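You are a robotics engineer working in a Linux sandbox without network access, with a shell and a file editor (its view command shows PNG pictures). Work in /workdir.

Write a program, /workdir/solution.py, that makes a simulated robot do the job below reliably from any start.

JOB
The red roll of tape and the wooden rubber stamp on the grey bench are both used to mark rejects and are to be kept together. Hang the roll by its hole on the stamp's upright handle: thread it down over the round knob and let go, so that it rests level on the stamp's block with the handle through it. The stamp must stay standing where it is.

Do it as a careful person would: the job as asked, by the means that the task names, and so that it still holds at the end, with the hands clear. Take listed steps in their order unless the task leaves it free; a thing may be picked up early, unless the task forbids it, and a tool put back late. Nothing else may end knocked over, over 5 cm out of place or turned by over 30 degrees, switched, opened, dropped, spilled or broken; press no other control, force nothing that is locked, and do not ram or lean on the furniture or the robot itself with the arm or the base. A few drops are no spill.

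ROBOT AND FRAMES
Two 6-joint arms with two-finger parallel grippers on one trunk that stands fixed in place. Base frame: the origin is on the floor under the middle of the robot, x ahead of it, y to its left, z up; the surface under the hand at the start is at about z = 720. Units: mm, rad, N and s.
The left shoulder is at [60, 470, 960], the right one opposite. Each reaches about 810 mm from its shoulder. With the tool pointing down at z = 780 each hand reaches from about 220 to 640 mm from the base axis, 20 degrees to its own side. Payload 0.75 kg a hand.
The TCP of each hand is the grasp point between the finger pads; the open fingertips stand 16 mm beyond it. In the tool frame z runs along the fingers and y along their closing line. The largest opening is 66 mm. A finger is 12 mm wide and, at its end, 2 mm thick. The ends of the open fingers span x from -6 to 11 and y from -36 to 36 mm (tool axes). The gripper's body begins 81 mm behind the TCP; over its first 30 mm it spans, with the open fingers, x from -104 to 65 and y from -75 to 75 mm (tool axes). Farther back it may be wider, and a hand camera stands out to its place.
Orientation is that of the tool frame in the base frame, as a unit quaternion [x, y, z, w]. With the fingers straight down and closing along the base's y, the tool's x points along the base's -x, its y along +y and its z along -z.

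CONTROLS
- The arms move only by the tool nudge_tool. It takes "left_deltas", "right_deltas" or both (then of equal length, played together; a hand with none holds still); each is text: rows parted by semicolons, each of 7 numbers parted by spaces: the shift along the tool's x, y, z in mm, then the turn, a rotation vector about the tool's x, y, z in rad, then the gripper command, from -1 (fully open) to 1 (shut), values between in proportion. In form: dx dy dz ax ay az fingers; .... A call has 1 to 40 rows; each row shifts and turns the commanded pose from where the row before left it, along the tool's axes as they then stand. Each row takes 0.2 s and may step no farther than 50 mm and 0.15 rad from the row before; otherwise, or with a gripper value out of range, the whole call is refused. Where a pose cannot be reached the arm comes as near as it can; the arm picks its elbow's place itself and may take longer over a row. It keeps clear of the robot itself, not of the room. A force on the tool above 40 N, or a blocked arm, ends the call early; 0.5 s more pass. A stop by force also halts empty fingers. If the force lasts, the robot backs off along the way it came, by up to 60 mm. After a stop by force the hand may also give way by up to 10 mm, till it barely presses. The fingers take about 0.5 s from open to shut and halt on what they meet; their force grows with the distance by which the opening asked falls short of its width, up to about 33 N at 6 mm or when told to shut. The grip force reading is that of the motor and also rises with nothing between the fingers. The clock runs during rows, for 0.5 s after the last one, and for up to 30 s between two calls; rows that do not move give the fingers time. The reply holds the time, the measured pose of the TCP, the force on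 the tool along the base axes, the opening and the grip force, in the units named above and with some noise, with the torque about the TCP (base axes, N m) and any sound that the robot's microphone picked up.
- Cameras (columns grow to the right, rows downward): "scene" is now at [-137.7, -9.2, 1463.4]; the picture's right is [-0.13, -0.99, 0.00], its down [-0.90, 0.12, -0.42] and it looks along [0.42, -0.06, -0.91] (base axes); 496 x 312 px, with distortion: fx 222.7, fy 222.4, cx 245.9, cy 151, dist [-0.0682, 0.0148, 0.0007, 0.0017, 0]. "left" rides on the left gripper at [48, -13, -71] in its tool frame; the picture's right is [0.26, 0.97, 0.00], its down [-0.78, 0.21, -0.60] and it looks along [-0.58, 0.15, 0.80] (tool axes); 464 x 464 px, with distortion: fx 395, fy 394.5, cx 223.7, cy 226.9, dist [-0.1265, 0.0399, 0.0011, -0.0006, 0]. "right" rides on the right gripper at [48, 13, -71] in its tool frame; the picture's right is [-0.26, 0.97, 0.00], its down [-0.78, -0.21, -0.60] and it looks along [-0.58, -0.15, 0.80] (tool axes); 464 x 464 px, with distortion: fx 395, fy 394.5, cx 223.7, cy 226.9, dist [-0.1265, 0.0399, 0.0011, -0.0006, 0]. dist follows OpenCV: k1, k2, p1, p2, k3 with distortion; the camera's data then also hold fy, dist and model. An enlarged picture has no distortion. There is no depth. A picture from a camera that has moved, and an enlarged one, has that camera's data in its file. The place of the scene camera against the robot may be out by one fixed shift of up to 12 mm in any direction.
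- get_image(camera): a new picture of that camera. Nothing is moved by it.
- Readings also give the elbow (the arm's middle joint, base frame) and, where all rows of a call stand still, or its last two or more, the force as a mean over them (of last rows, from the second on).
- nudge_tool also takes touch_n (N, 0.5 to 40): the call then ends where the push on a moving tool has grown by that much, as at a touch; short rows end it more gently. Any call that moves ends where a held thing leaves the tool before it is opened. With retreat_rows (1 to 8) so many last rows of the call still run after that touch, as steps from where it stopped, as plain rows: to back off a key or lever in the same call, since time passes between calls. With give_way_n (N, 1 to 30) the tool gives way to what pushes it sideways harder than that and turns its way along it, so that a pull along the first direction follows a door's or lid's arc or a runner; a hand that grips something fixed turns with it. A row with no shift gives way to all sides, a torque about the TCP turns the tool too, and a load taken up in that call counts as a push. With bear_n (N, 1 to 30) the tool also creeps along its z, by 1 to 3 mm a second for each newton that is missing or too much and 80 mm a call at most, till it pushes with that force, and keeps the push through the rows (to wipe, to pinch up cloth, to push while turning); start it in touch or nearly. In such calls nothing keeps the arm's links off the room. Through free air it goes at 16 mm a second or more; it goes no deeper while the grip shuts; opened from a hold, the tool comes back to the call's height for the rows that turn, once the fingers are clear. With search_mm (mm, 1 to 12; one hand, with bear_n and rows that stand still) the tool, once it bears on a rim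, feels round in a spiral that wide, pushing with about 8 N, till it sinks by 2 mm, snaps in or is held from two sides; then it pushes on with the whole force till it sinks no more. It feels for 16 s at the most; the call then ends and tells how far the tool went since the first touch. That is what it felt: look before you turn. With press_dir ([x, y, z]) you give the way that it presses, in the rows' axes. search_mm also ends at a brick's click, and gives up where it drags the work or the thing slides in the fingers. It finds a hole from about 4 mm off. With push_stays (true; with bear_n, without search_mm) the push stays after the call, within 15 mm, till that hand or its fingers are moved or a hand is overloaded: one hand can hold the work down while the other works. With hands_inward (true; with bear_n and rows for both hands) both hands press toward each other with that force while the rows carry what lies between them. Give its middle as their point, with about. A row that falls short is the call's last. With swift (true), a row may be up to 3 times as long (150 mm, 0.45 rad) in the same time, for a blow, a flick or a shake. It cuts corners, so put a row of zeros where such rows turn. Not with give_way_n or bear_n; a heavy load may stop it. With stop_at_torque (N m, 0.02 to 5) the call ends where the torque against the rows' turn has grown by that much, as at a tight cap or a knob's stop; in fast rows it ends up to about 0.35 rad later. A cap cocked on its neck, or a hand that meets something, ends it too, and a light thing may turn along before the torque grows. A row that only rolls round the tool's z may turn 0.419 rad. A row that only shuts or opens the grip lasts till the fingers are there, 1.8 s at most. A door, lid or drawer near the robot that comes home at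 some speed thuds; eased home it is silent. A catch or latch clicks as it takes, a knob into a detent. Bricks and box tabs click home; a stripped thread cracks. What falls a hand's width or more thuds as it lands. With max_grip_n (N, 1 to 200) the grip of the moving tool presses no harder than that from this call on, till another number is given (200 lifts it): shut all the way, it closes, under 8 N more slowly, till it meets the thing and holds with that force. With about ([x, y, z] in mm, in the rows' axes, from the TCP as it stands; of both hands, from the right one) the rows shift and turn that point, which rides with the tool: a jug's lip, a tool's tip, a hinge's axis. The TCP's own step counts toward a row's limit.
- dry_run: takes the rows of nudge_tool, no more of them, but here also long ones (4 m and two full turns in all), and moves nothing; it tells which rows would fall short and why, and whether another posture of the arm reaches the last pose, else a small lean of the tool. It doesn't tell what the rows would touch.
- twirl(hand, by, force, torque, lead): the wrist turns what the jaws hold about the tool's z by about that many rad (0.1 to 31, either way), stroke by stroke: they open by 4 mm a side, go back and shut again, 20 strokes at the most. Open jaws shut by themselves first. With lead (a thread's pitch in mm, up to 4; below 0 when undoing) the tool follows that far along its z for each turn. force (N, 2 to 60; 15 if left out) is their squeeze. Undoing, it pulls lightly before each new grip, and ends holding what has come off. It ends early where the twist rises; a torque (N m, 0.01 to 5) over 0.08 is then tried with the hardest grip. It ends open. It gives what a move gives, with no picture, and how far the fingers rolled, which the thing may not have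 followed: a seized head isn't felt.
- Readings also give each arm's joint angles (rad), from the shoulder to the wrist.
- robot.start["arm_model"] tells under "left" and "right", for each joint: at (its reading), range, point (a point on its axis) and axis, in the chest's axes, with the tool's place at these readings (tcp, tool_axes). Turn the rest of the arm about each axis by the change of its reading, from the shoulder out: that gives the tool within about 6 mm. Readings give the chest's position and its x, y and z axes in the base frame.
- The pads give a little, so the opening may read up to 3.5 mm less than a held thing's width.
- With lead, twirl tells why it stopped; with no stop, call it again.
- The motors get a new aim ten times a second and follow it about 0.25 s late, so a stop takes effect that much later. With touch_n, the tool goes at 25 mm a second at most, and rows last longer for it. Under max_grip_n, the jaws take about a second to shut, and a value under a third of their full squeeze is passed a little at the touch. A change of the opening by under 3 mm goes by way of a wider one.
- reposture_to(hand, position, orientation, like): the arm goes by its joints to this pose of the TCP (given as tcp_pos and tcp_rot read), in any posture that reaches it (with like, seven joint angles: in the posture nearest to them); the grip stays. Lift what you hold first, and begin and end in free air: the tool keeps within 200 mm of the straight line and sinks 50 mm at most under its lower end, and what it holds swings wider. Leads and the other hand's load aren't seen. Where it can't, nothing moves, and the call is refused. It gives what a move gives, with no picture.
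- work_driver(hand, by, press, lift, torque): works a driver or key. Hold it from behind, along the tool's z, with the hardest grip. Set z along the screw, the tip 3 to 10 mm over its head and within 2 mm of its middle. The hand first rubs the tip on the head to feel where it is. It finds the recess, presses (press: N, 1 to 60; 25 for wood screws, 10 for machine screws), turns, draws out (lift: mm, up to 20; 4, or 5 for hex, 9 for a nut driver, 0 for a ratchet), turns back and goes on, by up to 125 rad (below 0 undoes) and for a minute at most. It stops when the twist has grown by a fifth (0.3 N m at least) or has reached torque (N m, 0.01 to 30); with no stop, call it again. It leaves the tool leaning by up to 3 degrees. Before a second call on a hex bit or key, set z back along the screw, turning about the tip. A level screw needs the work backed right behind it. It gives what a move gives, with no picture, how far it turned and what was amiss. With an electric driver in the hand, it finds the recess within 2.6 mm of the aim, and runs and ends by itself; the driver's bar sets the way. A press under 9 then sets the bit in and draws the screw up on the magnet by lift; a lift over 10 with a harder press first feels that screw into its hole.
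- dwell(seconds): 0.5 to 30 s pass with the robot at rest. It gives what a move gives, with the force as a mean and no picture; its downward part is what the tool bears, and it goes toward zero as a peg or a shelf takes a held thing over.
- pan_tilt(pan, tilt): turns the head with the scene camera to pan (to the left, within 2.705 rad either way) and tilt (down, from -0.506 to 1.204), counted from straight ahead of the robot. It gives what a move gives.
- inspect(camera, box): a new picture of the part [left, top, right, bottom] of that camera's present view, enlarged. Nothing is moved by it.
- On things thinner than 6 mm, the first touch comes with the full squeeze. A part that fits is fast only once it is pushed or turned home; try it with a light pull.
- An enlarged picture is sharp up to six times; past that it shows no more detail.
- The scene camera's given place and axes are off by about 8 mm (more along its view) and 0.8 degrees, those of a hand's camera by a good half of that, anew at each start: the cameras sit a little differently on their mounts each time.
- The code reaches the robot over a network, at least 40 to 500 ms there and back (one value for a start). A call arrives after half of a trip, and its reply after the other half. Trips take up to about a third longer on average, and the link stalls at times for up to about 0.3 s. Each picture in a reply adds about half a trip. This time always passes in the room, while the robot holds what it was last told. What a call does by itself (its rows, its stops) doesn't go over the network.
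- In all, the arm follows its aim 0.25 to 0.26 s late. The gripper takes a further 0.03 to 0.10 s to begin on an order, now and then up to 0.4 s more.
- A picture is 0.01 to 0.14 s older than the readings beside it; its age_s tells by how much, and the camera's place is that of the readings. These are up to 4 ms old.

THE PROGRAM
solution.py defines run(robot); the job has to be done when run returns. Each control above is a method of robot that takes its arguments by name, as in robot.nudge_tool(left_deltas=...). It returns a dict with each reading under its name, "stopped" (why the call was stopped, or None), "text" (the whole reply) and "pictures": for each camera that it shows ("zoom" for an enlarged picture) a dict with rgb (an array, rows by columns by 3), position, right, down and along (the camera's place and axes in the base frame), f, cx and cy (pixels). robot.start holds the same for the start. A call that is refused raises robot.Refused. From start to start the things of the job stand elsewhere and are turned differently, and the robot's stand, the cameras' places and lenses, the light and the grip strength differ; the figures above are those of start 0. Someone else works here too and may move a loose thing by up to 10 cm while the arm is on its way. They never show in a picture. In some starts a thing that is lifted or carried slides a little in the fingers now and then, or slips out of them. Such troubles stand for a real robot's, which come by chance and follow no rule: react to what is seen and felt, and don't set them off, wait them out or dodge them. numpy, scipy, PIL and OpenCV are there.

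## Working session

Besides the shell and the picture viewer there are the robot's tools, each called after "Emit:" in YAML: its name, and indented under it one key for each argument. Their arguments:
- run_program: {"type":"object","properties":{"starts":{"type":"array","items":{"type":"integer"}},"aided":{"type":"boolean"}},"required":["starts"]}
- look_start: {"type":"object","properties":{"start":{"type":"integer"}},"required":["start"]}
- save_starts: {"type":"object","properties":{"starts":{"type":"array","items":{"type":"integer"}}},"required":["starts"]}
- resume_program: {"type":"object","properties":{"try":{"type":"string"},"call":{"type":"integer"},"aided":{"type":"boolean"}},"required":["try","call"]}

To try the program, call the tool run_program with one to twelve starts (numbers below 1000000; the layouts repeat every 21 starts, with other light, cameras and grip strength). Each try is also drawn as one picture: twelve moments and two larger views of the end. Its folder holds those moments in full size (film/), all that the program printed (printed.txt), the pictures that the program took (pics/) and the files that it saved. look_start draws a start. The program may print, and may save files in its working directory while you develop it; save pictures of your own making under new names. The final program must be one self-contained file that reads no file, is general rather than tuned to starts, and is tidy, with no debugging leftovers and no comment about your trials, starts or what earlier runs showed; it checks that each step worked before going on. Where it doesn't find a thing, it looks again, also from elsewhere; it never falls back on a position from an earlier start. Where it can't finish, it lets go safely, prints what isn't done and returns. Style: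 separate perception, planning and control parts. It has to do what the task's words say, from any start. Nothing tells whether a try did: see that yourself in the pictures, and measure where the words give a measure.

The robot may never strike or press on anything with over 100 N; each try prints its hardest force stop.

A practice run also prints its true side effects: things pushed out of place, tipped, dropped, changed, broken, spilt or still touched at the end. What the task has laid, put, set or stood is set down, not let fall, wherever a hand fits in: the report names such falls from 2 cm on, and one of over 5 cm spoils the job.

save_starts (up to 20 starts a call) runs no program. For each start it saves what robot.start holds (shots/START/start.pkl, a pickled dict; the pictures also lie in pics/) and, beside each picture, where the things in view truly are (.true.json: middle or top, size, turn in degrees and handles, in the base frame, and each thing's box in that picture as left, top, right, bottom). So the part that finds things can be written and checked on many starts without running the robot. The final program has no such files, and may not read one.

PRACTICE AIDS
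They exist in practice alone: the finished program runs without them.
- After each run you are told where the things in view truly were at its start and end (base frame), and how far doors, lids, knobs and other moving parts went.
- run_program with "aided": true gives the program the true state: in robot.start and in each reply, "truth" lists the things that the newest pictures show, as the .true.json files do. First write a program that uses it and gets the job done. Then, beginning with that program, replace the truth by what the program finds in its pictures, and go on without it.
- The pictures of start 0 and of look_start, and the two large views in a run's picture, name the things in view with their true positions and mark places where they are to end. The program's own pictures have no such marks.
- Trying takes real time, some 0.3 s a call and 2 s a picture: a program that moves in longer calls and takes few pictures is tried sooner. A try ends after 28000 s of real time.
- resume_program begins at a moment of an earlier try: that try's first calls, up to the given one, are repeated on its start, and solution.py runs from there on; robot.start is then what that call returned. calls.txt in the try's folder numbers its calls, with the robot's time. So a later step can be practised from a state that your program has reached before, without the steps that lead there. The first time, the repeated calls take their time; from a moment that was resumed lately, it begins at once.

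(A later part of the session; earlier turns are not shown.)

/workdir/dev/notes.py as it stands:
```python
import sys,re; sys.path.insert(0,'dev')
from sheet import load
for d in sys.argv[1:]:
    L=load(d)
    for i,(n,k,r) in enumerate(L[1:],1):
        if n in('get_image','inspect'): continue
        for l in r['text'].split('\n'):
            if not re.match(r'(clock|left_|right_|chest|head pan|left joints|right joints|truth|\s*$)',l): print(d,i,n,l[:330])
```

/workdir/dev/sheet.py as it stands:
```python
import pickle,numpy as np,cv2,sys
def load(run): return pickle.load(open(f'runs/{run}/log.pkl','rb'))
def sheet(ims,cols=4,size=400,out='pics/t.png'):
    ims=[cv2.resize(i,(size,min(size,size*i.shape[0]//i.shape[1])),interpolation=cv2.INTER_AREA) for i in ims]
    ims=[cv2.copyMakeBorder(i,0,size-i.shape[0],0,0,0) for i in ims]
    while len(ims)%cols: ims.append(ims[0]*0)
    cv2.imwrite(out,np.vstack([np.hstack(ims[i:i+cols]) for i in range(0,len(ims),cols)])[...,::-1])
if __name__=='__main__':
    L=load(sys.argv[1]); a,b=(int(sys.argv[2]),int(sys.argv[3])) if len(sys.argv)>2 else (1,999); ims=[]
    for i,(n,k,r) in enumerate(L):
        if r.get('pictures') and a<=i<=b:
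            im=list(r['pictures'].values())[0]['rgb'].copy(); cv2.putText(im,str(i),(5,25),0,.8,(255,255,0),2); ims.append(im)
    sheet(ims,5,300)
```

Emit:
run_program:
  starts: [9,10,11,12,13,14,16,17,18,20]
  aided: true

```text
start 9: the program ran to its end; ended at 130 s after 93 calls; force stops 0; side effects: none; picture: runs/016_start9/film.png
truly, at the start (base frame, mm): roll of marking tape middle [303.0, -152.0, 729.0], turned -114.0 degrees; rubber stamp middle [404.0, 98.0, 759.0], turned 49.0 degrees; test button middle [542.0, -340.0, 772.0], slid to -0.0 (shut 0.0, open 4.0); flash button middle [542.0, -390.0, 772.0], slid to -0.0 (shut 0.0, open 4.0); lid middle [672.0, 210.0, 930.0], turned -70.0 degrees; circuit board middle [572.0, -170.0, 729.0], turned -86.0 degrees; small white cup middle [572.0, 50.0, 759.0], turned -90.0 degrees; hex key middle [647.0, -210.0, 722.0], turned -85.0 degrees; water bottle middle [672.0, 210.0, 826.0], turned -70.0 degrees; battery pack middle [612.0, -50.0, 731.0], turned -80.0 degrees; aluminium plate middle [562.0, 320.0, 721.0], turned -96.0 degrees
truly, at the end (base frame, mm): roll of marking tape middle [401.0, 100.0, 746.0], turned -100.0 degrees; rubber stamp middle [404.0, 98.0, 759.0], turned 49.0 degrees; flash button middle [542.0, -390.0, 772.0], slid to -0.0 (shut 0.0, open 4.0); test button middle [542.0, -340.0, 772.0], slid to -0.0 (shut 0.0, open 4.0); inspect button middle [600.0, 470.0, 787.0], slid to -0.0 (shut 0.0, open 4.0); aluminium plate middle [562.0, 320.0, 721.0], turned -96.0 degrees; tester lid clamp middle [621.0, -518.0, 817.0], turned to 90.0 degrees (shut 0.0, open 90.0); lid middle [672.0, 210.0, 930.0], turned -70.0 degrees; tester lid middle [678.0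, -420.0, 800.0], turned to -0.0 degrees (shut 0.0, open 100.0); reset button middle [680.0, 445.0, 787.0], slid to -0.0 (shut 0.0, open 4.0); circuit board middle [572.0, -170.0, 729.0], turned -86.0 degrees; water bottle middle [672.0, 210.0, 826.0], turned -70.0 degrees; sprung pin bed middle [680.0, -420.0, 768.0], slid to -0.0 (shut 0.0, open 1.0); aluminium plate middle [662.0, 340.0, 721.0], turned -82.0 degrees; hex key middle [647.0, -210.0, 722.0], turned -85.0 degrees
truly, parts that move: test button slides from 0 (shut) to 4 (open) mm: -0 at the start, -0 to -0 on the way, -0 at the end; flash button slides from 0 (shut) to 4 (open) mm: -0 at the start, -0 to -0 on the way, -0 at the end; inspect button slides from 0 (shut) to 4 (open) mm: -0 at the start, -0 to -0 on the way, -0 at the end; engrave button slides from 0 (shut) to 4 (open) mm: -0 at the start, -0 to -0 on the way, -0 at the end; reset button slides from 0 (shut) to 4 (open) mm: -0 at the start, -0 to -0 on the way, -0 at the end; main switch turns from 0 (shut) to 90 (open) degrees: 0 at the start, 0 to 0 on the way, 0 at the end; tester lid clamp turns from 0 (shut) to 90 (open) degrees: 90 at the start, 90 to 90 on the way, 90 at the end; tester lid turns from 0 (shut) to 100 (open) degrees: -0 at the start, -0 to -0 on the way, -0 at the end
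Done: the roll rests level on the stamp's block, with the handle through it.

start 10: the program ran to its end; ended at 79 s after 54 calls; force stops 0; side effects: none; picture: runs/016_start10/film.png
truly, at the start (base frame, mm): roll of marking tape middle [329.0, -176.0, 729.0], turned 140.0 degrees; rubber stamp middle [273.0, 81.0, 759.0], turned -124.0 degrees; small white cup middle [522.0, 100.0, 759.0], turned -90.0 degrees; test button middle [492.0, -290.0, 772.0], slid to -0.0 (shut 0.0, open 4.0); flash button middle [492.0, -340.0, 772.0], slid to -0.0 (shut 0.0, open 4.0); lid middle [622.0, 260.0, 930.0], turned -70.0 degrees; battery pack middle [562.0, 0.0, 731.0], turned -80.0 degrees; circuit board middle [522.0, -120.0, 729.0], turned -86.0 degrees; water bottle middle [622.0, 260.0, 826.0], turned -70.0 degrees; tester lid middle [628.0, -370.0, 800.0], turned to -0.0 degrees (shut 0.0, open 100.0); hex key middle [597.0, -160.0, 722.0], turned -85.0 degrees; tester lid clamp middle [571.0, -468.0, 817.0], turned to 90.0 degrees (shut 0.0, open 90.0); sprung pin bed middle [630.0, -370.0, 768.0], slid to -0.0 (shut 0.0, open 1.0); aluminium plate middle [512.0, 370.0, 721.0], turned -96.0 degrees; battery pack middle [692.0, 65.0, 731.0], turned -95.0 degrees
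truly, at the end (base frame, mm): roll of marking tape middle [274.0, 80.0, 746.0], turned -100.0 degrees; rubber stamp middle [273.0, 81.0, 759.0], turned -124.0 degrees; flash button middle [492.0, -340.0, 772.0], slid to -0.0 (shut 0.0, open 4.0); test button middle [492.0, -290.0, 772.0], slid to -0.0 (shut 0.0, open 4.0); tester lid clamp middle [571.0, -468.0, 817.0], turned to 90.0 degrees (shut 0.0, open 90.0); lid middle [622.0, 260.0, 930.0], turned -70.0 degrees; aluminium plate middle [512.0, 370.0, 721.0], turned -96.0 degrees; tester lid middle [628.0, -370.0, 800.0], turned to -0.0 degrees (shut 0.0, open 100.0); water bottle middle [622.0, 260.0, 826.0], turned -70.0 degrees; sprung pin bed middle [630.0, -370.0, 768.0], slid to -0.0 (shut 0.0, open 1.0); reset button middle [630.0, 495.0, 787.0], slid to -0.0 (shut 0.0, open 4.0); aluminium plate middle [612.0, 390.0, 721.0], turned -82.0 degrees; circuit board middle [522.0, -120.0, 729.0], turned -86.0 degrees; small white cup middle [522.0, 100.0, 759.0], turned -90.0 degrees; hex key middle [597.0, -160.0, 722.0], turned -85.0 degrees; main switch middle [550.0, 700.0, 791.0], turned to 0.0 degrees (shut 0.0, open 90.0)
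truly, parts that move: test button slides from 0 (shut) to 4 (open) mm: -0 at the start, -0 to -0 on the way, -0 at the end; flash button slides from 0 (shut) to 4 (open) mm: -0 at the start, -0 to -0 on the way, -0 at the end; tester lid turns from 0 (shut) to 100 (open) degrees: -0 at the start, -0 to -0 on the way, -0 at the end; tester lid clamp turns from 0 (shut) to 90 (open) degrees: 90 at the start, 90 to 90 on the way, 90 at the end; sprung pin bed slides from 0 (shut) to 1 (open) mm: -0 at the start, -0 to -0 on the way, -0 at the end; inspect button slides from 0 (shut) to 4 (open) mm: -0 at the start, -0 to -0 on the way, -0 at the end; engrave button slides from 0 (shut) to 4 (open) mm: -0 at the start, -0 to -0 on the way, -0 at the end; reset button slides from 0 (shut) to 4 (open) mm: -0 at the start, -0 to -0 on the way, -0 at the end
Done: the roll rests level on the stamp's block, with the handle through it.

start 11: the program ran to its end; ended at 125 s after 93 calls; force stops 0; side effects: none; picture: runs/016_start11/film.png
truly, at the start (base frame, mm): roll of marking tape middle [316.0, -133.0, 729.0], turned -179.0 degrees; rubber stamp middle [435.0, 118.0, 759.0], turned -178.0 degrees; lid middle [657.0, 160.0, 930.0], turned -70.0 degrees; small white cup middle [557.0, 0.0, 759.0], turned -90.0 degrees; circuit board middle [557.0, -220.0, 729.0], turned -86.0 degrees; battery pack middle [597.0, -100.0, 731.0], turned -80.0 degrees; test button middle [542.0, -390.0, 772.0], slid to -0.0 (shut 0.0, open 4.0); water bottle middle [657.0, 160.0, 826.0], turned -70.0 degrees; aluminium plate middle [547.0, 270.0, 721.0], turned -96.0 degrees; hex key middle [632.0, -260.0, 722.0], turned -85.0 degrees
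truly, at the end (base frame, mm): roll of marking tape middle [437.0, 121.0, 746.0], turned 122.0 degrees; rubber stamp middle [436.0, 116.0, 759.0], turned -178.0 degrees; test button middle [542.0, -390.0, 772.0], slid to -0.0 (shut 0.0, open 4.0); flash button middle [542.0, -440.0, 772.0], slid to -0.0 (shut 0.0, open 4.0); inspect button middle [600.0, 420.0, 787.0], slid to -0.0 (shut 0.0, open 4.0); aluminium plate middle [547.0, 270.0, 721.0], turned -96.0 degrees; circuit board middle [557.0, -220.0, 729.0], turned -86.0 degrees; tester lid clamp middle [621.0, -568.0, 817.0], turned to 90.0 degrees (shut 0.0, open 90.0); lid middle [657.0, 160.0, 930.0], turned -70.0 degrees; main switch middle [600.0, 600.0, 791.0], turned to 0.0 degrees (shut 0.0, open 90.0); reset button middle [680.0, 395.0, 787.0], slid to -0.0 (shut 0.0, open 4.0); tester lid middle [678.0, -470.0, 800.0], turned to -0.0 degrees (shut 0.0, open 100.0); hex key middle [632.0, -260.0, 722.0], turned -85.0 degrees; aluminium plate middle [647.0, 290.0, 721.0], turned -82.0 degrees; sprung pin bed middle [680.0, -470.0, 768.0], slid to -0.0 (shut 0.0, open 1.0); water bottle middle [657.0, 160.0, 826.0], turned -70.0 degrees
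truly, parts that move: test button slides from 0 (shut) to 4 (open) mm: -0 at the start, -0 to -0 on the way, -0 at the end; inspect button slides from 0 (shut) to 4 (open) mm: -0 at the start, -0 to -0 on the way, -0 at the end; engrave button slides from 0 (shut) to 4 (open) mm: -0 at the start, -0 to -0 on the way, -0 at the end; main switch turns from 0 (shut) to 90 (open) degrees: 0 at the start, 0 to 0 on the way, 0 at the end; reset button slides from 0 (shut) to 4 (open) mm: -0 at the start, -0 to -0 on the way, -0 at the end; flash button slides from 0 (shut) to 4 (open) mm: -0 at the start, -0 to -0 on the way, -0 at the end; tester lid clamp turns from 0 (shut) to 90 (open) degrees: 90 at the start, 90 to 90 on the way, 90 at the end; tester lid turns from 0 (shut) to 100 (open) degrees: -0 at the start, -0 to -0 on the way, -0 at the end
Done: the roll rests level on the stamp's block, with the handle through it.

start 12: the program ran to its end; ended at 537 s after 351 calls; force stops 1, the hardest at 40 N; side effects: none; picture: runs/016_start12/film.png
truly, at the start (base frame, mm): roll of marking tape middle [267.0, -228.0, 729.0], turned -167.0 degrees; rubber stamp middle [330.0, 3.0, 759.0], turned 143.0 degrees; small white cup middle [454.0, 0.0, 759.0], turned -90.0 degrees; lid middle [554.0, 160.0, 930.0], turned -70.0 degrees; battery pack middle [494.0, -100.0, 731.0], turned -80.0 degrees; water bottle middle [554.0, 160.0, 826.0], turned -70.0 degrees; test button middle [442.0, -390.0, 772.0], slid to -0.0 (shut 0.0, open 4.0); flash button middle [442.0, -440.0, 772.0], slid to -0.0 (shut 0.0, open 4.0); circuit board middle [454.0, -220.0, 729.0], turned -86.0 degrees; battery pack middle [624.0, -35.0, 731.0], turned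 -95.0 degrees; aluminium plate middle [444.0, 270.0, 721.0], turned -96.0 degrees; hex key middle [529.0, -260.0, 722.0], turned -85.0 degrees; tester lid middle [578.0, -470.0, 800.0], turned to -0.0 degrees (shut 0.0, open 100.0); tester lid clamp middle [521.0, -568.0, 817.0], turned to 90.0 degrees (shut 0.0, open 90.0); sprung pin bed middle [580.0, -470.0, 768.0], slid to -0.0 (shut 0.0, open 1.0); aluminium plate middle [544.0, 290.0, 721.0], turned -82.0 degrees
truly, at the end (base frame, mm): roll of marking tape middle [328.0, -257.0, 729.0], turned -165.0 degrees; rubber stamp middle [330.0, 3.0, 759.0], turned 143.0 degrees; test button middle [442.0, -390.0, 772.0], slid to -0.0 (shut 0.0, open 4.0); flash button middle [442.0, -440.0, 772.0], slid to -0.0 (shut 0.0, open 4.0); inspect button middle [500.0, 420.0, 787.0], slid to -0.0 (shut 0.0, open 4.0); engrave button middle [500.0, 500.0, 787.0], slid to -0.0 (shut 0.0, open 4.0); aluminium plate middle [444.0, 270.0, 721.0], turned -96.0 degrees; lid middle [554.0, 160.0, 930.0], turned -70.0 degrees; tester lid clamp middle [521.0, -568.0, 817.0], turned to 90.0 degrees (shut 0.0, open 90.0); reset button middle [580.0, 395.0, 787.0], slid to -0.0 (shut 0.0, open 4.0); circuit board middle [454.0, -220.0, 729.0], turned -86.0 degrees; tester lid middle [578.0, -470.0, 800.0], turned to -0.0 degrees (shut 0.0, open 100.0); main switch middle [500.0, 600.0, 791.0], turned to 0.0 degrees (shut 0.0, open 90.0); hex key middle [529.0, -260.0, 722.0], turned -85.0 degrees; sprung pin bed middle [580.0, -470.0, 768.0], slid to -0.0 (shut 0.0, open 1.0); aluminium plate middle [544.0, 290.0, 721.0], turned -82.0 degrees
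truly, parts that move: test button slides from 0 (shut) to 4 (open) mm: -0 at the start, -0 to -0 on the way, -0 at the end; flash button slides from 0 (shut) to 4 (open) mm: -0 at the start, -0 to -0 on the way, -0 at the end; tester lid turns from 0 (shut) to 100 (open) degrees: -0 at the start, -0 to -0 on the way, -0 at the end; tester lid clamp turns from 0 (shut) to 90 (open) degrees: 90 at the start, 90 to 90 on the way, 90 at the end; sprung pin bed slides from 0 (shut) to 1 (open) mm: -0 at the start, -0 to -0 on the way, -0 at the end; inspect button slides from 0 (shut) to 4 (open) mm: -0 at the start, -0 to -0 on the way, -0 at the end; engrave button slides from 0 (shut) to 4 (open) mm: -0 at the start, -0 to -0 on the way, -0 at the end; reset button slides from 0 (shut) to 4 (open) mm: -0 at the start, -0 to -0 on the way, -0 at the end
Setback: the roll has moved.
Setback: the right hand does not come to its place.
Setback: the right hand does not come to its place.
Setback: the right hand does not come to its place.
Setback: the right hand does not come to its place.
Setback: the roll has moved.
Setback: the right hand does not come to its place.
Setback: the roll has moved.
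Setback: the right hand does not come to its place.
Setback: the roll has moved.
Setback: the right arm did not get there (stopped in row 4 (right hand): the force on the tool passed its limit at 40 N (the readings are from after the stop); the commanded pose is now the measured one).
Setback: the right hand does not come to its place.
Not done: the roll does not hang level on the stamp's handle.

start 13: the program ran to its end; ended at 87 s after 58 calls; force stops 0; side effects: none; picture: runs/016_start13/film.png
truly, at the start (base frame, mm): roll of marking tape middle [461.0, -80.0, 729.0], turned 158.0 degrees; rubber stamp middle [414.0, 83.0, 759.0], turned 24.0 degrees; small white cup middle [668.0, 100.0, 759.0], turned -90.0 degrees; test button middle [642.0, -290.0, 772.0], slid to -0.0 (shut 0.0, open 4.0)
truly, at the end (base frame, mm): roll of marking tape middle [411.0, 78.0, 746.0], turned -178.0 degrees; rubber stamp middle [414.0, 82.0, 759.0], turned 23.0 degrees; flash button middle [642.0, -340.0, 772.0], slid to -0.0 (shut 0.0, open 4.0); test button middle [642.0, -290.0, 772.0], slid to -0.0 (shut 0.0, open 4.0); aluminium plate middle [658.0, 370.0, 721.0], turned -96.0 degrees; tester lid clamp middle [721.0, -468.0, 817.0], turned to 90.0 degrees (shut 0.0, open 90.0)
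truly, parts that move: test button slides from 0 (shut) to 4 (open) mm: -0 at the start, -0 to -0 on the way, -0 at the end; flash button slides from 0 (shut) to 4 (open) mm: -0 at the start, -0 to -0 on the way, -0 at the end; tester lid clamp turns from 0 (shut) to 90 (open) degrees: 90 at the start, 90 to 90 on the way, 90 at the end; inspect button slides from 0 (shut) to 4 (open) mm: -0 at the start, -0 to -0 on the way, -0 at the end; tester lid turns from 0 (shut) to 100 (open) degrees: -0 at the start, -0 to -0 on the way, -0 at the end; sprung pin bed slides from 0 (shut) to 1 (open) mm: -0 at the start, -0 to -0 on the way, -0 at the end
Done: the roll rests level on the stamp's block, with the handle through it.

start 14: the program ran to its end; ended at 121 s after 72 calls; force stops 0; side effects: none; picture: runs/016_start14/film.png
truly, at the start (base frame, mm): roll of marking tape middle [337.0, -162.0, 729.0], turned 35.0 degrees; rubber stamp middle [381.0, -19.0, 759.0], turned 48.0 degrees; small white cup middle [515.0, 0.0, 759.0], turned -90.0 degrees; test button middle [492.0, -390.0, 772.0], slid to -0.0 (shut 0.0, open 4.0); lid middle [615.0, 160.0, 930.0], turned -70.0 degrees; flash button middle [492.0, -440.0, 772.0], slid to -0.0 (shut 0.0, open 4.0); water bottle middle [615.0, 160.0, 826.0], turned -70.0 degrees; battery pack middle [555.0, -100.0, 731.0], turned -80.0 degrees; circuit board middle [515.0, -220.0, 729.0], turned -86.0 degrees; tester lid middle [628.0, -470.0, 800.0], turned to -0.0 degrees (shut 0.0, open 100.0); tester lid clamp middle [571.0, -568.0, 817.0], turned to 90.0 degrees (shut 0.0, open 90.0); hex key middle [590.0, -260.0, 722.0], turned -85.0 degrees; sprung pin bed middle [630.0, -470.0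, 768.0], slid to -0.0 (shut 0.0, open 1.0); aluminium plate middle [505.0, 270.0, 721.0], turned -96.0 degrees; battery pack middle [685.0, -35.0, 731.0], turned -95.0 degrees; aluminium plate middle [605.0, 290.0, 721.0], turned -82.0 degrees
truly, at the end (base frame, mm): roll of marking tape middle [385.0, -18.0, 746.0], turned 25.0 degrees; rubber stamp middle [381.0, -19.0, 759.0], turned 48.0 degrees; test button middle [492.0, -390.0, 772.0], slid to -0.0 (shut 0.0, open 4.0); flash button middle [492.0, -440.0, 772.0], slid to -0.0 (shut 0.0, open 4.0); inspect button middle [550.0, 420.0, 787.0], slid to -0.0 (shut 0.0, open 4.0); aluminium plate middle [505.0, 270.0, 721.0], turned -96.0 degrees; circuit board middle [515.0, -220.0, 729.0], turned -86.0 degrees; reset button middle [630.0, 395.0, 787.0], slid to -0.0 (shut 0.0, open 4.0); tester lid clamp middle [571.0, -568.0, 817.0], turned to 90.0 degrees (shut 0.0, open 90.0); lid middle [615.0, 160.0, 930.0], turned -70.0 degrees; main switch middle [550.0, 600.0, 791.0], turned to 0.0 degrees (shut 0.0, open 90.0); tester lid middle [628.0, -470.0, 800.0], turned to -0.0 degrees (shut 0.0, open 100.0); hex key middle [590.0, -260.0, 722.0], turned -85.0 degrees; sprung pin bed middle [630.0, -470.0, 768.0], slid to -0.0 (shut 0.0, open 1.0); aluminium plate middle [605.0, 290.0, 721.0], turned -82.0 degrees; water bottle middle [615.0, 160.0, 826.0], turned -70.0 degrees
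truly, parts that move: test button slides from 0 (shut) to 4 (open) mm: -0 at the start, -0 to -0 on the way, -0 at the end; flash button slides from 0 (shut) to 4 (open) mm: -0 at the start, -0 to -0 on the way, -0 at the end; tester lid turns from 0 (shut) to 100 (open) degrees: -0 at the start, -0 to -0 on the way, -0 at the end; tester lid clamp turns from 0 (shut) to 90 (open) degrees: 90 at the start, 90 to 90 on the way, 90 at the end; sprung pin bed slides from 0 (shut) to 1 (open) mm: -0 at the start, -0 to -0 on the way, -0 at the end; reset button slides from 0 (shut) to 4 (open) mm: -0 at the start, -0 to -0 on the way, -0 at the end; inspect button slides from 0 (shut) to 4 (open) mm: -0 at the start, -0 to -0 on the way, -0 at the end; main switch turns from 0 (shut) to 90 (open) degrees: 0 at the start, 0 to 0 on the way, 0 at the end
Setback: the roll has moved.
Done: the roll rests level on the stamp's block, with the handle through it.

start 16: the program ran to its end; ended at 86 s after 52 calls; force stops 0; side effects: none; picture: runs/016_start16/film.png
truly, at the start (base frame, mm): roll of marking tape middle [334.0, -87.0, 729.0], turned 16.0 degrees; rubber stamp middle [350.0, 140.0, 759.0], turned -36.0 degrees; lid middle [669.0, 210.0, 930.0], turned -70.0 degrees; small white cup middle [569.0, 50.0, 759.0], turned -90.0 degrees; water bottle middle [669.0, 210.0, 826.0], turned -70.0 degrees; aluminium plate middle [559.0, 320.0, 721.0], turned -96.0 degrees; inspect button middle [600.0, 470.0, 787.0], slid to -0.0 (shut 0.0, open 4.0)
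truly, at the end (base frame, mm): roll of marking tape middle [348.0, 136.0, 746.0], turned 43.0 degrees; rubber stamp middle [350.0, 140.0, 759.0], turned -36.0 degrees; flash button middle [542.0, -390.0, 772.0], slid to -0.0 (shut 0.0, open 4.0); test button middle [542.0, -340.0, 772.0], slid to -0.0 (shut 0.0, open 4.0); inspect button middle [600.0, 470.0, 787.0], slid to -0.0 (shut 0.0, open 4.0); aluminium plate middle [559.0, 320.0, 721.0], turned -96.0 degrees; tester lid clamp middle [621.0, -518.0, 817.0], turned to 90.0 degrees (shut 0.0, open 90.0); engrave button middle [600.0, 550.0, 787.0], slid to -0.0 (shut 0.0, open 4.0); lid middle [669.0, 210.0, 930.0], turned -70.0 degrees; tester lid middle [678.0, -420.0, 800.0], turned to -0.0 degrees (shut 0.0, open 100.0); circuit board middle [569.0, -170.0, 729.0], turned -86.0 degrees; reset button middle [680.0, 445.0, 787.0], slid to -0.0 (shut 0.0, open 4.0); water bottle middle [669.0, 210.0, 826.0], turned -70.0 degrees; sprung pin bed middle [680.0, -420.0, 768.0], slid to -0.0 (shut 0.0, open 1.0); aluminium plate middle [659.0, 340.0, 721.0], turned -82.0 degrees; hex key middle [644.0, -210.0, 722.0], turned -85.0 degrees
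truly, parts that move: inspect button slides from 0 (shut) to 4 (open) mm: -0 at the start, -0 to -0 on the way, -0 at the end; engrave button slides from 0 (shut) to 4 (open) mm: -0 at the start, -0 to -0 on the way, -0 at the end; reset button slides from 0 (shut) to 4 (open) mm: -0 at the start, -0 to -0 on the way, -0 at the end; main switch turns from 0 (shut) to 90 (open) degrees: 0 at the start, 0 to 0 on the way, 0 at the end; flash button slides from 0 (shut) to 4 (open) mm: -0 at the start, -0 to -0 on the way, -0 at the end; test button slides from 0 (shut) to 4 (open) mm: -0 at the start, -0 to -0 on the way, -0 at the end; tester lid clamp turns from 0 (shut) to 90 (open) degrees: 90 at the start, 90 to 90 on the way, 90 at the end; tester lid turns from 0 (shut) to 100 (open) degrees: -0 at the start, -0 to -0 on the way, -0 at the end
Done: the roll rests level on the stamp's block, with the handle through it.

start 17: the program ran to its end; ended at 139 s after 99 calls; force stops 0; side effects: none; picture: runs/016_start17/film.png
truly, at the start (base frame, mm): roll of marking tape middle [437.0, -169.0, 729.0], turned -3.0 degrees; rubber stamp middle [359.0, 150.0, 759.0], turned 114.0 degrees; lid middle [660.0, 210.0, 930.0], turned -70.0 degrees; small white cup middle [560.0, 50.0, 759.0], turned -90.0 degrees; water bottle middle [660.0, 210.0, 826.0], turned -70.0 degrees; aluminium plate middle [550.0, 320.0, 721.0], turned -96.0 degrees; circuit board middle [560.0, -170.0, 729.0], turned -86.0 degrees; test button middle [542.0, -340.0, 772.0], slid to -0.0 (shut 0.0, open 4.0); battery pack middle [600.0, -50.0, 731.0], turned -80.0 degrees; aluminium plate middle [650.0, 340.0, 721.0], turned -82.0 degrees; inspect button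 middle [600.0, 470.0, 787.0], slid to -0.0 (shut 0.0, open 4.0); flash button middle [542.0, -390.0, 772.0], slid to -0.0 (shut 0.0, open 4.0); reset button middle [680.0, 445.0, 787.0], slid to -0.0 (shut 0.0, open 4.0)
truly, at the end (base frame, mm): roll of marking tape middle [359.0, 151.0, 746.0], turned -129.0 degrees; rubber stamp middle [359.0, 150.0, 759.0], turned 114.0 degrees; flash button middle [542.0, -390.0, 772.0], slid to -0.0 (shut 0.0, open 4.0); test button middle [542.0, -340.0, 772.0], slid to -0.0 (shut 0.0, open 4.0); inspect button middle [600.0, 470.0, 787.0], slid to -0.0 (shut 0.0, open 4.0); aluminium plate middle [550.0, 320.0, 721.0], turned -96.0 degrees; lid middle [660.0, 210.0, 930.0], turned -70.0 degrees; tester lid clamp middle [621.0, -518.0, 817.0], turned to 90.0 degrees (shut 0.0, open 90.0); circuit board middle [560.0, -170.0, 729.0], turned -86.0 degrees; reset button middle [680.0, 445.0, 787.0], slid to -0.0 (shut 0.0, open 4.0); tester lid middle [678.0, -420.0, 800.0], turned to -0.0 degrees (shut 0.0, open 100.0); water bottle middle [660.0, 210.0, 826.0], turned -70.0 degrees; aluminium plate middle [650.0, 340.0, 721.0], turned -82.0 degrees; sprung pin bed middle [680.0, -420.0, 768.0], slid to -0.0 (shut 0.0, open 1.0); hex key middle [635.0, -210.0, 722.0], turned -85.0 degrees
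truly, parts that move: test button slides from 0 (shut) to 4 (open) mm: -0 at the start, -0 to -0 on the way, -0 at the end; inspect button slides from 0 (shut) to 4 (open) mm: -0 at the start, -0 to -0 on the way, -0 at the end; flash button slides from 0 (shut) to 4 (open) mm: -0 at the start, -0 to -0 on the way, -0 at the end; reset button slides from 0 (shut) to 4 (open) mm: -0 at the start, -0 to -0 on the way, -0 at the end; engrave button slides from 0 (shut) to 4 (open) mm: -0 at the start, -0 to -0 on the way, -0 at the end; main switch turns from 0 (shut) to 90 (open) degrees: 0 at the start, 0 to 0 on the way, 0 at the end; tester lid clamp turns from 0 (shut) to 90 (open) degrees: 90 at the start, 90 to 90 on the way, 90 at the end; tester lid turns from 0 (shut) to 100 (open) degrees: -0 at the start, -0 to -0 on the way, -0 at the end
Done: the roll rests level on the stamp's block, with the handle through it.

start 18: the program ran to its end; ended at 83 s after 65 calls; force stops 0; side effects: none; picture: runs/016_start18/film.png
truly, at the start (base frame, mm): roll of marking tape middle [299.0, -46.0, 729.0], turned 136.0 degrees; rubber stamp middle [436.0, 6.0, 759.0], turned -93.0 degrees; small white cup middle [480.0, 100.0, 759.0], turned -90.0 degrees; test button middle [542.0, -290.0, 772.0], slid to -0.0 (shut 0.0, open 4.0); lid middle [580.0, 260.0, 930.0], turned -70.0 degrees; flash button middle [542.0, -340.0, 772.0], slid to -0.0 (shut 0.0, open 4.0); circuit board middle [480.0, -120.0, 729.0], turned -86.0 degrees; battery pack middle [520.0, 0.0, 731.0], turned -80.0 degrees; water bottle middle [580.0, 260.0, 826.0], turned -70.0 degrees; hex key middle [555.0, -160.0, 722.0], turned -85.0 degrees; tester lid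 clamp middle [621.0, -468.0, 817.0], turned to 90.0 degrees (shut 0.0, open 90.0); tester lid middle [678.0, -370.0, 800.0], turned to -0.0 degrees (shut 0.0, open 100.0); aluminium plate middle [470.0, 370.0, 721.0], turned -96.0 degrees; sprung pin bed middle [680.0, -370.0, 768.0], slid to -0.0 (shut 0.0, open 1.0); battery pack middle [650.0, 65.0, 731.0], turned -95.0 degrees
truly, at the end (base frame, mm): roll of marking tape middle [438.0, 8.0, 746.0], turned 177.0 degrees; rubber stamp middle [437.0, 6.0, 759.0], turned -92.0 degrees; lid middle [580.0, 260.0, 930.0], turned -70.0 degrees; aluminium plate middle [470.0, 370.0, 721.0], turned -96.0 degrees; flash button middle [542.0, -340.0, 772.0], slid to -0.0 (shut 0.0, open 4.0); test button middle [542.0, -290.0, 772.0], slid to -0.0 (shut 0.0, open 4.0); water bottle middle [580.0, 260.0, 826.0], turned -70.0 degrees; tester lid clamp middle [621.0, -468.0, 817.0], turned to 90.0 degrees (shut 0.0, open 90.0); aluminium plate middle [570.0, 390.0, 721.0], turned -82.0 degrees; inspect button middle [600.0, 520.0, 787.0], slid to -0.0 (shut 0.0, open 4.0); circuit board middle [480.0, -120.0, 729.0], turned -86.0 degrees; small white cup middle [480.0, 100.0, 759.0], turned -90.0 degrees; tester lid middle [678.0, -370.0, 800.0], turned to -0.0 degrees (shut 0.0, open 100.0); hex key middle [555.0, -160.0, 722.0], turned -85.0 degrees; engrave button middle [600.0, 600.0, 787.0], slid to -0.0 (shut 0.0, open 4.0); sprung pin bed middle [680.0, -370.0, 768.0], slid to -0.0 (shut 0.0, open 1.0)
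truly, parts that move: test button slides from 0 (shut) to 4 (open) mm: -0 at the start, -0 to -0 on the way, -0 at the end; flash button slides from 0 (shut) to 4 (open) mm: -0 at the start, -0 to -0 on the way, -0 at the end; tester lid clamp turns from 0 (shut) to 90 (open) degrees: 90 at the start, 90 to 90 on the way, 90 at the end; tester lid turns from 0 (shut) to 100 (open) degrees: -0 at the start, -0 to -0 on the way, -0 at the end; sprung pin bed slides from 0 (shut) to 1 (open) mm: -0 at the start, -0 to -0 on the way, -0 at the end; engrave button slides from 0 (shut) to 4 (open) mm: -0 at the start, -0 to -0 on the way, -0 at the end; reset button slides from 0 (shut) to 4 (open) mm: -0 at the start, -0 to -0 on the way, -0 at the end; inspect button slides from 0 (shut) to 4 (open) mm: -0 at the start, -0 to -0 on the way, -0 at the end
Done: the roll rests level on the stamp's block, with the handle through it.

start 20: the program ran to its end; ended at 119 s after 87 calls; force stops 0; side effects: none; picture: runs/016_start20/film.png
truly, at the start (base frame, mm): roll of marking tape middle [295.0, -200.0, 729.0], turned -67.0 degrees; rubber stamp middle [416.0, 88.0, 759.0], turned -73.0 degrees; test button middle [542.0, -340.0, 772.0], slid to -0.0 (shut 0.0, open 4.0); small white cup middle [493.0, 50.0, 759.0], turned -90.0 degrees; lid middle [593.0, 210.0, 930.0], turned -70.0 degrees; flash button middle [542.0, -390.0, 772.0], slid to -0.0 (shut 0.0, open 4.0); circuit board middle [493.0, -170.0, 729.0], turned -86.0 degrees; hex key middle [568.0, -210.0, 722.0], turned -85.0 degrees; battery pack middle [533.0, -50.0, 731.0], turned -80.0 degrees; water bottle middle [593.0, 210.0, 826.0], turned -70.0 degrees; tester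 lid middle [678.0, -420.0, 800.0], turned to -0.0 degrees (shut 0.0, open 100.0); tester lid clamp middle [621.0, -518.0, 817.0], turned to 90.0 degrees (shut 0.0, open 90.0); sprung pin bed middle [680.0, -420.0, 768.0], slid to -0.0 (shut 0.0, open 1.0); aluminium plate middle [483.0, 320.0, 721.0], turned -96.0 degrees; battery pack middle [663.0, 15.0, 731.0], turned -95.0 degrees
truly, at the end (base frame, mm): roll of marking tape middle [418.0, 89.0, 746.0], turned 150.0 degrees; rubber stamp middle [416.0, 88.0, 759.0], turned -73.0 degrees; flash button middle [542.0, -390.0, 772.0], slid to -0.0 (shut 0.0, open 4.0); test button middle [542.0, -340.0, 772.0], slid to -0.0 (shut 0.0, open 4.0); lid middle [593.0, 210.0, 930.0], turned -70.0 degrees; aluminium plate middle [483.0, 320.0, 721.0], turned -96.0 degrees; inspect button middle [600.0, 470.0, 787.0], slid to -0.0 (shut 0.0, open 4.0); water bottle middle [593.0, 210.0, 826.0], turned -70.0 degrees; tester lid clamp middle [621.0, -518.0, 817.0], turned to 90.0 degrees (shut 0.0, open 90.0); circuit board middle [493.0, -170.0, 729.0], turned -86.0 degrees; aluminium plate middle [583.0, 340.0, 721.0], turned -82.0 degrees; hex key middle [568.0, -210.0, 722.0], turned -85.0 degrees; tester lid middle [678.0, -420.0, 800.0], turned to -0.0 degrees (shut 0.0, open 100.0); reset button middle [680.0, 445.0, 787.0], slid to -0.0 (shut 0.0, open 4.0); sprung pin bed middle [680.0, -420.0, 768.0], slid to -0.0 (shut 0.0, open 1.0); small white cup middle [493.0, 50.0, 759.0], turned -90.0 degrees
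truly, parts that move: test button slides from 0 (shut) to 4 (open) mm: -0 at the start, -0 to -0 on the way, -0 at the end; flash button slides from 0 (shut) to 4 (open) mm: -0 at the start, -0 to -0 on the way, -0 at the end; tester lid turns from 0 (shut) to 100 (open) degrees: -0 at the start, -0 to -0 on the way, -0 at the end; tester lid clamp turns from 0 (shut) to 90 (open) degrees: 90 at the start, 90 to 90 on the way, 90 at the end; sprung pin bed slides from 0 (shut) to 1 (open) mm: -0 at the start, -0 to -0 on the way, -0 at the end; inspect button slides from 0 (shut) to 4 (open) mm: -0 at the start, -0 to -0 on the way, -0 at the end; engrave button slides from 0 (shut) to 4 (open) mm: -0 at the start, -0 to -0 on the way, -0 at the end; reset button slides from 0 (shut) to 4 (open) mm: -0 at the start, -0 to -0 on the way, -0 at the end
Done: the roll rests level on the stamp's block, with the handle through it.
```

```bash
cd /workdir; sed 's/, (\[330.0, 3.0, 759.0\], 0)//' runs/016_start12/dbg.txt | cut -c1-175 | head -75; python3 dev/notes.py 016_start12 | head -20
```

```text
[1 4s] move left [330.1 376.  990. ] err [-2.1  0.7  1.2] b [ 10  10  -6 -14  -2  11] T 
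[2 5s] move right [ 329.9 -376.   990. ] err [-0.   1.3 -2.4] b [ -5 -13   5   1  -7  -5] T 
[5 7s] find roll [ 273.5 -230.4  732.4] ax[ 2.  -0.6] m0.99 o0.94 s0.90 sd4.0/1.1
[5 7s] find stamp [351.3  -1.2 713.2] ax[-0.9  0. ] m1.00 o0.92 s0.95 sd5.4/0.6
[6 13s] move right [ 254.5 -264.1  850. ] err [ 1.6 -1.4 -0.2] b [ -2 -12   3   9  -2 -13] T 
[7 13s] fingers None
[7 13s] find roll [ 274.6 -225.5  722.2] ax[-2.8  3.3] m0.93 o0.97 s0.98 sd0.3/0.9
[9 17s] move right [ 302.  -224.9  860. ] err [-0.3 -0.4 -1.3] b [  3 -14   1  -1   1   4] T 
[10 19s] move right [ 302.  -224.9  806.5] err [0.5 1.1 0.8] b [  0 -15   5   3  -3   2] T [([267.0, -228.0, 729.0], 0)]
[11 19s] fingers [-3.  -0.9 -5.1]
[11 19s] track roll [ 271.9 -225.9  719.5] ax[0.2 0.3] m0.99 o0.97 s0.73 sd0.3/0.4 
[12 22s] move right [ 305.5 -232.6  777. ] err [-1.3  0.3  0.9] b [ -5 -13   7   4 -13  -7] T [([328.0, -257.0, 729.0], 0)]
[13 22s] track roll None [ 270.1 -228.8  722.3] ax[-0.  -0.1] m0.16 o0.19 s0.15 sd1.6/0.6
[14 24s] move right [ 303.6 -233.   789.6] err [3.6 1.7 2.4] b [-1 -6  6  4  2  0] T [([328.0, -257.0, 729.0], 0)]
[15 26s] move right [ 303.7 -233.   807.6] err [-0.1 -1.9 -0.3] b [ 2 -1 -3  7 10 -2] T [([328.0, -257.0, 729.0], 0)]
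[16 28s] move right [ 303.7 -232.9  837.6] err [-0.3 -0.2  0.2] b [ 2 -6  6  6 -6 -9] T 
[17 30s] Setback: the roll has moved.
[18 34s] move right [ 329.9 -376.   990. ] err [-2.8  0.8  0.5] b [-3  7 -5  3 -1  6] T 
[21 35s] find roll [ 332.3 -257.2  735.1] ax[ 2.  -1.1] m0.97 o0.92 s0.94 sd4.3/1.1
[21 35s] find stamp [352.7  -1.3 710.9] ax[-0.7  0.1] m1.00 o0.92 s0.95 sd3.9/0.6
[22 41s] move right [ 324.3 -229.6  850. ] err [ 0.4 -2.8 -6. ] b [  2 -12  -2   7  -4  -3] T 
[23 41s] find roll [ 336.6 -259.5  718.5] ax[ 0.5 -0.7] m1.00 o0.97 s0.99 sd0.3/0.4
[25 45s] move right [ 312.5 -284.4  860. ] err [-0.3  4.9  4.2] b [ -8  -3   4  -1  -6 -10] T 
[26 47s] move right [ 312.5 -284.4  801.5] err [ 1.4 -1.4 -3.7] b [ -1 -18  10   0  -6  -3] T [([328.0, -257.0, 729.0], 0)]
[27 47s] track roll [ 326.8 -257.6  718.7] ax[0.9 0. ] m1.00 o0.98 s0.68 sd0.3/0.4 
[28 50s] move right [ 301.7 -280.9  776.2] err [ 0.2 -1.5  1.2] b [  3 -12   6  -1  -6  -1] T [([328.0, -257.0, 729.0], 0)]
[29 50s] track roll [ 326.8 -254.3  718.1] ax[ 0.6 -0.4] m1.00 o0.97 s0.65 sd0.3/0.4 
[30 52s] move right [ 301.6 -277.6  756.6] err [-1.5 -1.8  0.3] b [ 5 -7 -2 -4 -3  6] T [([328.0, -257.0, 729.0], 0)]
[31 52s] track roll [ 326.9 -252.9  718.2] ax[ 0.9 -0.2] m0.98 o0.98 s0.55 sd0.2/0.3 
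[32 54s] move right [ 301.8 -276.1  742.7] err [ 0.5 -0.1 -0.7] b [  6 -11   1  -2  -4   7] T [([328.0, -257.0, 729.0], 0)]
[33 54s] track roll [ 327.2 -252.8  718.1] ax[ 0.5 -0.2] m0.85 o0.95 s0.53 sd0.2/0.2 
[34 57s] move right [ 302.1 -276.1  730.6] err [1.5 0.8 5.2] b [  6   7   1   3 -13   3] T [([328.0, -257.0, 729.0], 0)]
[35 57s] track roll [ 327.4 -252.7  718. ] ax[ 0.5 -0.2] m0.86 o0.95 s0.54 sd0.2/0.2 
[36 59s] move right [ 302.2 -276.   756.5] err [ 1.5  2.3 -1.7] b [  3  -2   6  14  -5 -13] T [([328.0, -257.0, 729.0], 0)]
[37 59s] track roll [ 327.7 -253.3  718.2] ax[ 0.8 -0.2] m0.93 o0.97 s0.68 sd0.2/0.3 
[38 61s] move right [ 302.5 -276.6  742.7] err [-3.8 -1.  -2.8] b [  0 -11   6   3 -12  -9] T [([328.0, -257.0, 729.0], 0)]
[39 61s] track roll [ 326.8 -252.5  718.3] ax[ 0.6 -0.2] m0.85 o0.93 s0.45 sd0.2/0.2 
[40 64s] move right [ 301.7 -275.8  730.8] err [-1.2 -0.9  4.5] b [  0   6   0   2 -25  -2] T [([328.0, -257.0, 729.0], 0)]
[41 64s] track roll [ 327.5 -252.2  718. ] ax[ 0.6 -0.3] m0.87 o0.95 s0.49 sd0.2/0.2 
[42 66s] move right [ 302.3 -275.5  756.5] err [ 1.8  3.5 -2.2] b [-1 -3  0 -5 -7  1] T [([328.0, -257.0, 729.0], 0)]
[43 66s] track roll [ 327.9 -253.2  718.1] ax[ 0.9 -0.2] m0.97 o0.97 s0.73 sd0.2/0.3 
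[44 68s] move right [ 302.8 -276.5  742.6] err [ 0.5 -0.1 -0.3] b [ -1  -6   5  -2 -12  -1] T [([328.0, -257.0, 729.0], 0)]
[45 68s] track roll [ 326.9 -252.9  718.2] ax[ 0.4 -0.1] m0.85 o0.95 s0.52 sd0.2/0.2 
[46 70s] move right [ 301.8 -276.2  730.7] err [ 1.4 -1.   4.5] b [  5   9   5  -6 -27  10] T [([328.0, -257.0, 729.0], 0)]
[47 70s] track roll [ 327.1 -252.7  717.9] ax[ 0.5 -0.2] m0.90 o0.93 s0.49 sd0.2/0.2 
[48 73s] move right [ 301.9 -276.   756.4] err [ 3.2  1.9 -2.4] b [ 6 -1  9  1 -8  3] T [([328.0, -257.0, 729.0], 0)]
[49 73s] track roll [ 327.4 -253.4  718. ] ax[ 0.8 -0.2] m0.93 o0.97 s0.69 sd0.2/0.3 
[50 75s] move right [ 302.3 -276.6  742.5] err [-3.5 -1.9 -2.9] b [  5  -9   6   4 -11  -1] T [([328.0, -257.0, 729.0], 0)]
[51 75s] track roll [ 327.  -252.3  718.1] ax[ 0.6 -0.2] m0.84 o0.94 s0.43 sd0.2/0.2 
[52 78s] move right [ 301.9 -275.6  730.6] err [-1.5 -1.7  4.7] b [  5   7   1   6 -31   3] T [([328.0, -257.0, 729.0], 0)]
[53 78s] track roll [ 327.2 -252.6  718.1] ax[ 0.6 -0.2] m0.86 o0.94 s0.47 sd0.2/0.2 
[53 78s] Setback: the right hand does not come to its place.
[54 80s] move right [ 301.1 -277.2  747.4] err [ 2.4  4.1 -2.9] b [ 5 -2  1  3  1 -1] T [([328.0, -257.0, 729.0], 0)]
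[55 82s] move right [ 301.2 -277.1  765.4] err [-0.4  0.3  0.2] b [ 2 -1  1  8  1 -2] T [([328.0, -257.0, 729.0], 0)]
[56 84s] move right [ 301.2 -277.   795.4] err [-0.4  0.9  1.2] b [ -2   2   4   8  -5 -12] T [([328.0, -257.0, 729.0], 0)]
[57 86s] move right [ 300.8 -276.1  860. ] err [-0.2 -0.3 -2. ] b [ -2  -3   1   9   0 -10] T 
[59 93s] move right [ 298.9 -281.7  850. ] err [-1.1 -0.2 -0.9] b [ -1  -9   5   1  -9 -13] T 
[60 93s] find roll [ 330.4 -249.8  718.5] ax[0.4 1.2] m0.94 o0.96 s0.98 sd0.3/0.4
[62 98s] move right [ 363.1 -260.   860. ] err [-0.7  0.2 -1.7] b [ -1 -10   0  -2  -1  -2] T 
[63 99s] move right [ 363.1 -260.   802. ] err [-0.4 -0.3  1. ] b [-1 -8  2 -4 -8  5] T [([328.0, -257.0, 729.0], 0)]
[64 99s] track roll [ 332.9 -256.   719.2] ax[0.1 0.2] m1.00 o0.97 s0.73 sd0.2/0.4 
[65 102s] move right [ 364.7 -269.   776.7] err [0.4 0.7 0.6] b [ -2  -8   5  -4 -12  -1] T [([328.0, -257.0, 729.0], 0)]
[66 102s] track roll [ 330.8 -255.8  719.2] ax[ 0.4 -0.1] m0.98 o0.97 s0.67 sd0.2/0.3 
[67 104s] move right [ 362.5 -268.8  757.7] err [ 0.5 -1.2  0.9] b [  0  -6   7   0 -18  -5] T [([328.0, -257.0, 729.0], 0)]
[68 104s] track roll [ 330.2 -255.4  719.5] ax[ 0.5 -0.3] m0.90 o0.97 s0.60 sd0.2/0.3 
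[69 106s] move right [ 361.9 -268.3  744. ] err [0.5 0.6 0. ] b [ -4  -6   5  11 -13 -14] T [([328.0, -257.0, 729.0], 0)]
[70 106s] track roll [ 330.  -255.   719.7] ax[ 0.3 -0.3] m0.82 o0.96 s0.51 sd0.2/0.2 
[71 109s] move right [ 361.7 -268.   732.2] err [0.2 0.2 3.4] b [ -4   5   1  10 -14 -13] T [([328.0, -257.0, 729.0], 0)]
[72 109s] track roll [ 330.  -254.7  719.7] ax[ 0.3 -0.3] m0.81 o0.95 s0.49 sd0.2/0.2 
[73 111s] move right [ 361.8 -267.7  758.2] err [ 1.3  0.4 -2.7] b [ -3  -2   1  11  -1 -13] T [([328.0, -257.0, 729.0], 0)]
[74 111s] track roll [ 330.4 -255.1  719.5] ax[ 0.4 -0.3] m0.92 o0.97 s0.58 sd0.2/0.3 
[75 113s] move right [ 362.1 -268.   744. ] err [-1.1 -0.6 -0.3] b [-3 -3  1  7 -6 -7] T [([328.0, -257.0, 729.0], 0)]
[76 113s] track roll [ 329.8 -255.   719.6] ax[ 0.3 -0.3] m0.83 o0.96 s0.55 sd0.2/0.2 
[77 116s] move right [ 361.5 -267.9  732.1] err [-1.  -1.3  3.4] b [ -1   6   2   0 -25   3] T [([328.0, -257.0, 729.0], 0)]
[78 116s] track roll [ 330.  -254.9  719.9] ax[ 0.4 -0.3] m0.79 o0.95 s0.52 sd0.2/0.2 
016_start12 304 nudge_tool stops so far: 1, the hardest at 40 N
016_start12 304 nudge_tool stopped in row 4 (right hand): the force on the tool passed its limit at 40 N (the readings are from after the stop); the commanded pose is now the measured one
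016_start12 305 nudge_tool stops so far: 1, the hardest at 40 N
016_start12 306 nudge_tool stops so far: 1, the hardest at 40 N
016_start12 307 nudge_tool stops so far: 1, the hardest at 40 N
016_start12 308 nudge_tool stops so far: 1, the hardest at 40 N
016_start12 309 nudge_tool stops so far: 1, the hardest at 40 N
016_start12 310 nudge_tool stops so far: 1, the hardest at 40 N
016_start12 311 pan_tilt stops so far: 1, the hardest at 40 N
016_start12 314 nudge_tool stops so far: 1, the hardest at 40 N
016_start12 316 nudge_tool stops so far: 1, the hardest at 40 N
016_start12 317 nudge_tool stops so far: 1, the hardest at 40 N
016_start12 318 nudge_tool stops so far: 1, the hardest at 40 N
016_start12 320 nudge_tool stops so far: 1, the hardest at 40 N
016_start12 322 nudge_tool stops so far: 1, the hardest at 40 N
016_start12 324 nudge_tool stops so far: 1, the hardest at 40 N
016_start12 326 nudge_tool stops so far: 1, the hardest at 40 N
016_start12 328 nudge_tool stops so far: 1, the hardest at 40 N
016_start12 330 nudge_tool stops so far: 1, the hardest at 40 N
016_start12 332 nudge_tool stops so far: 1, the hardest at 40 N
```

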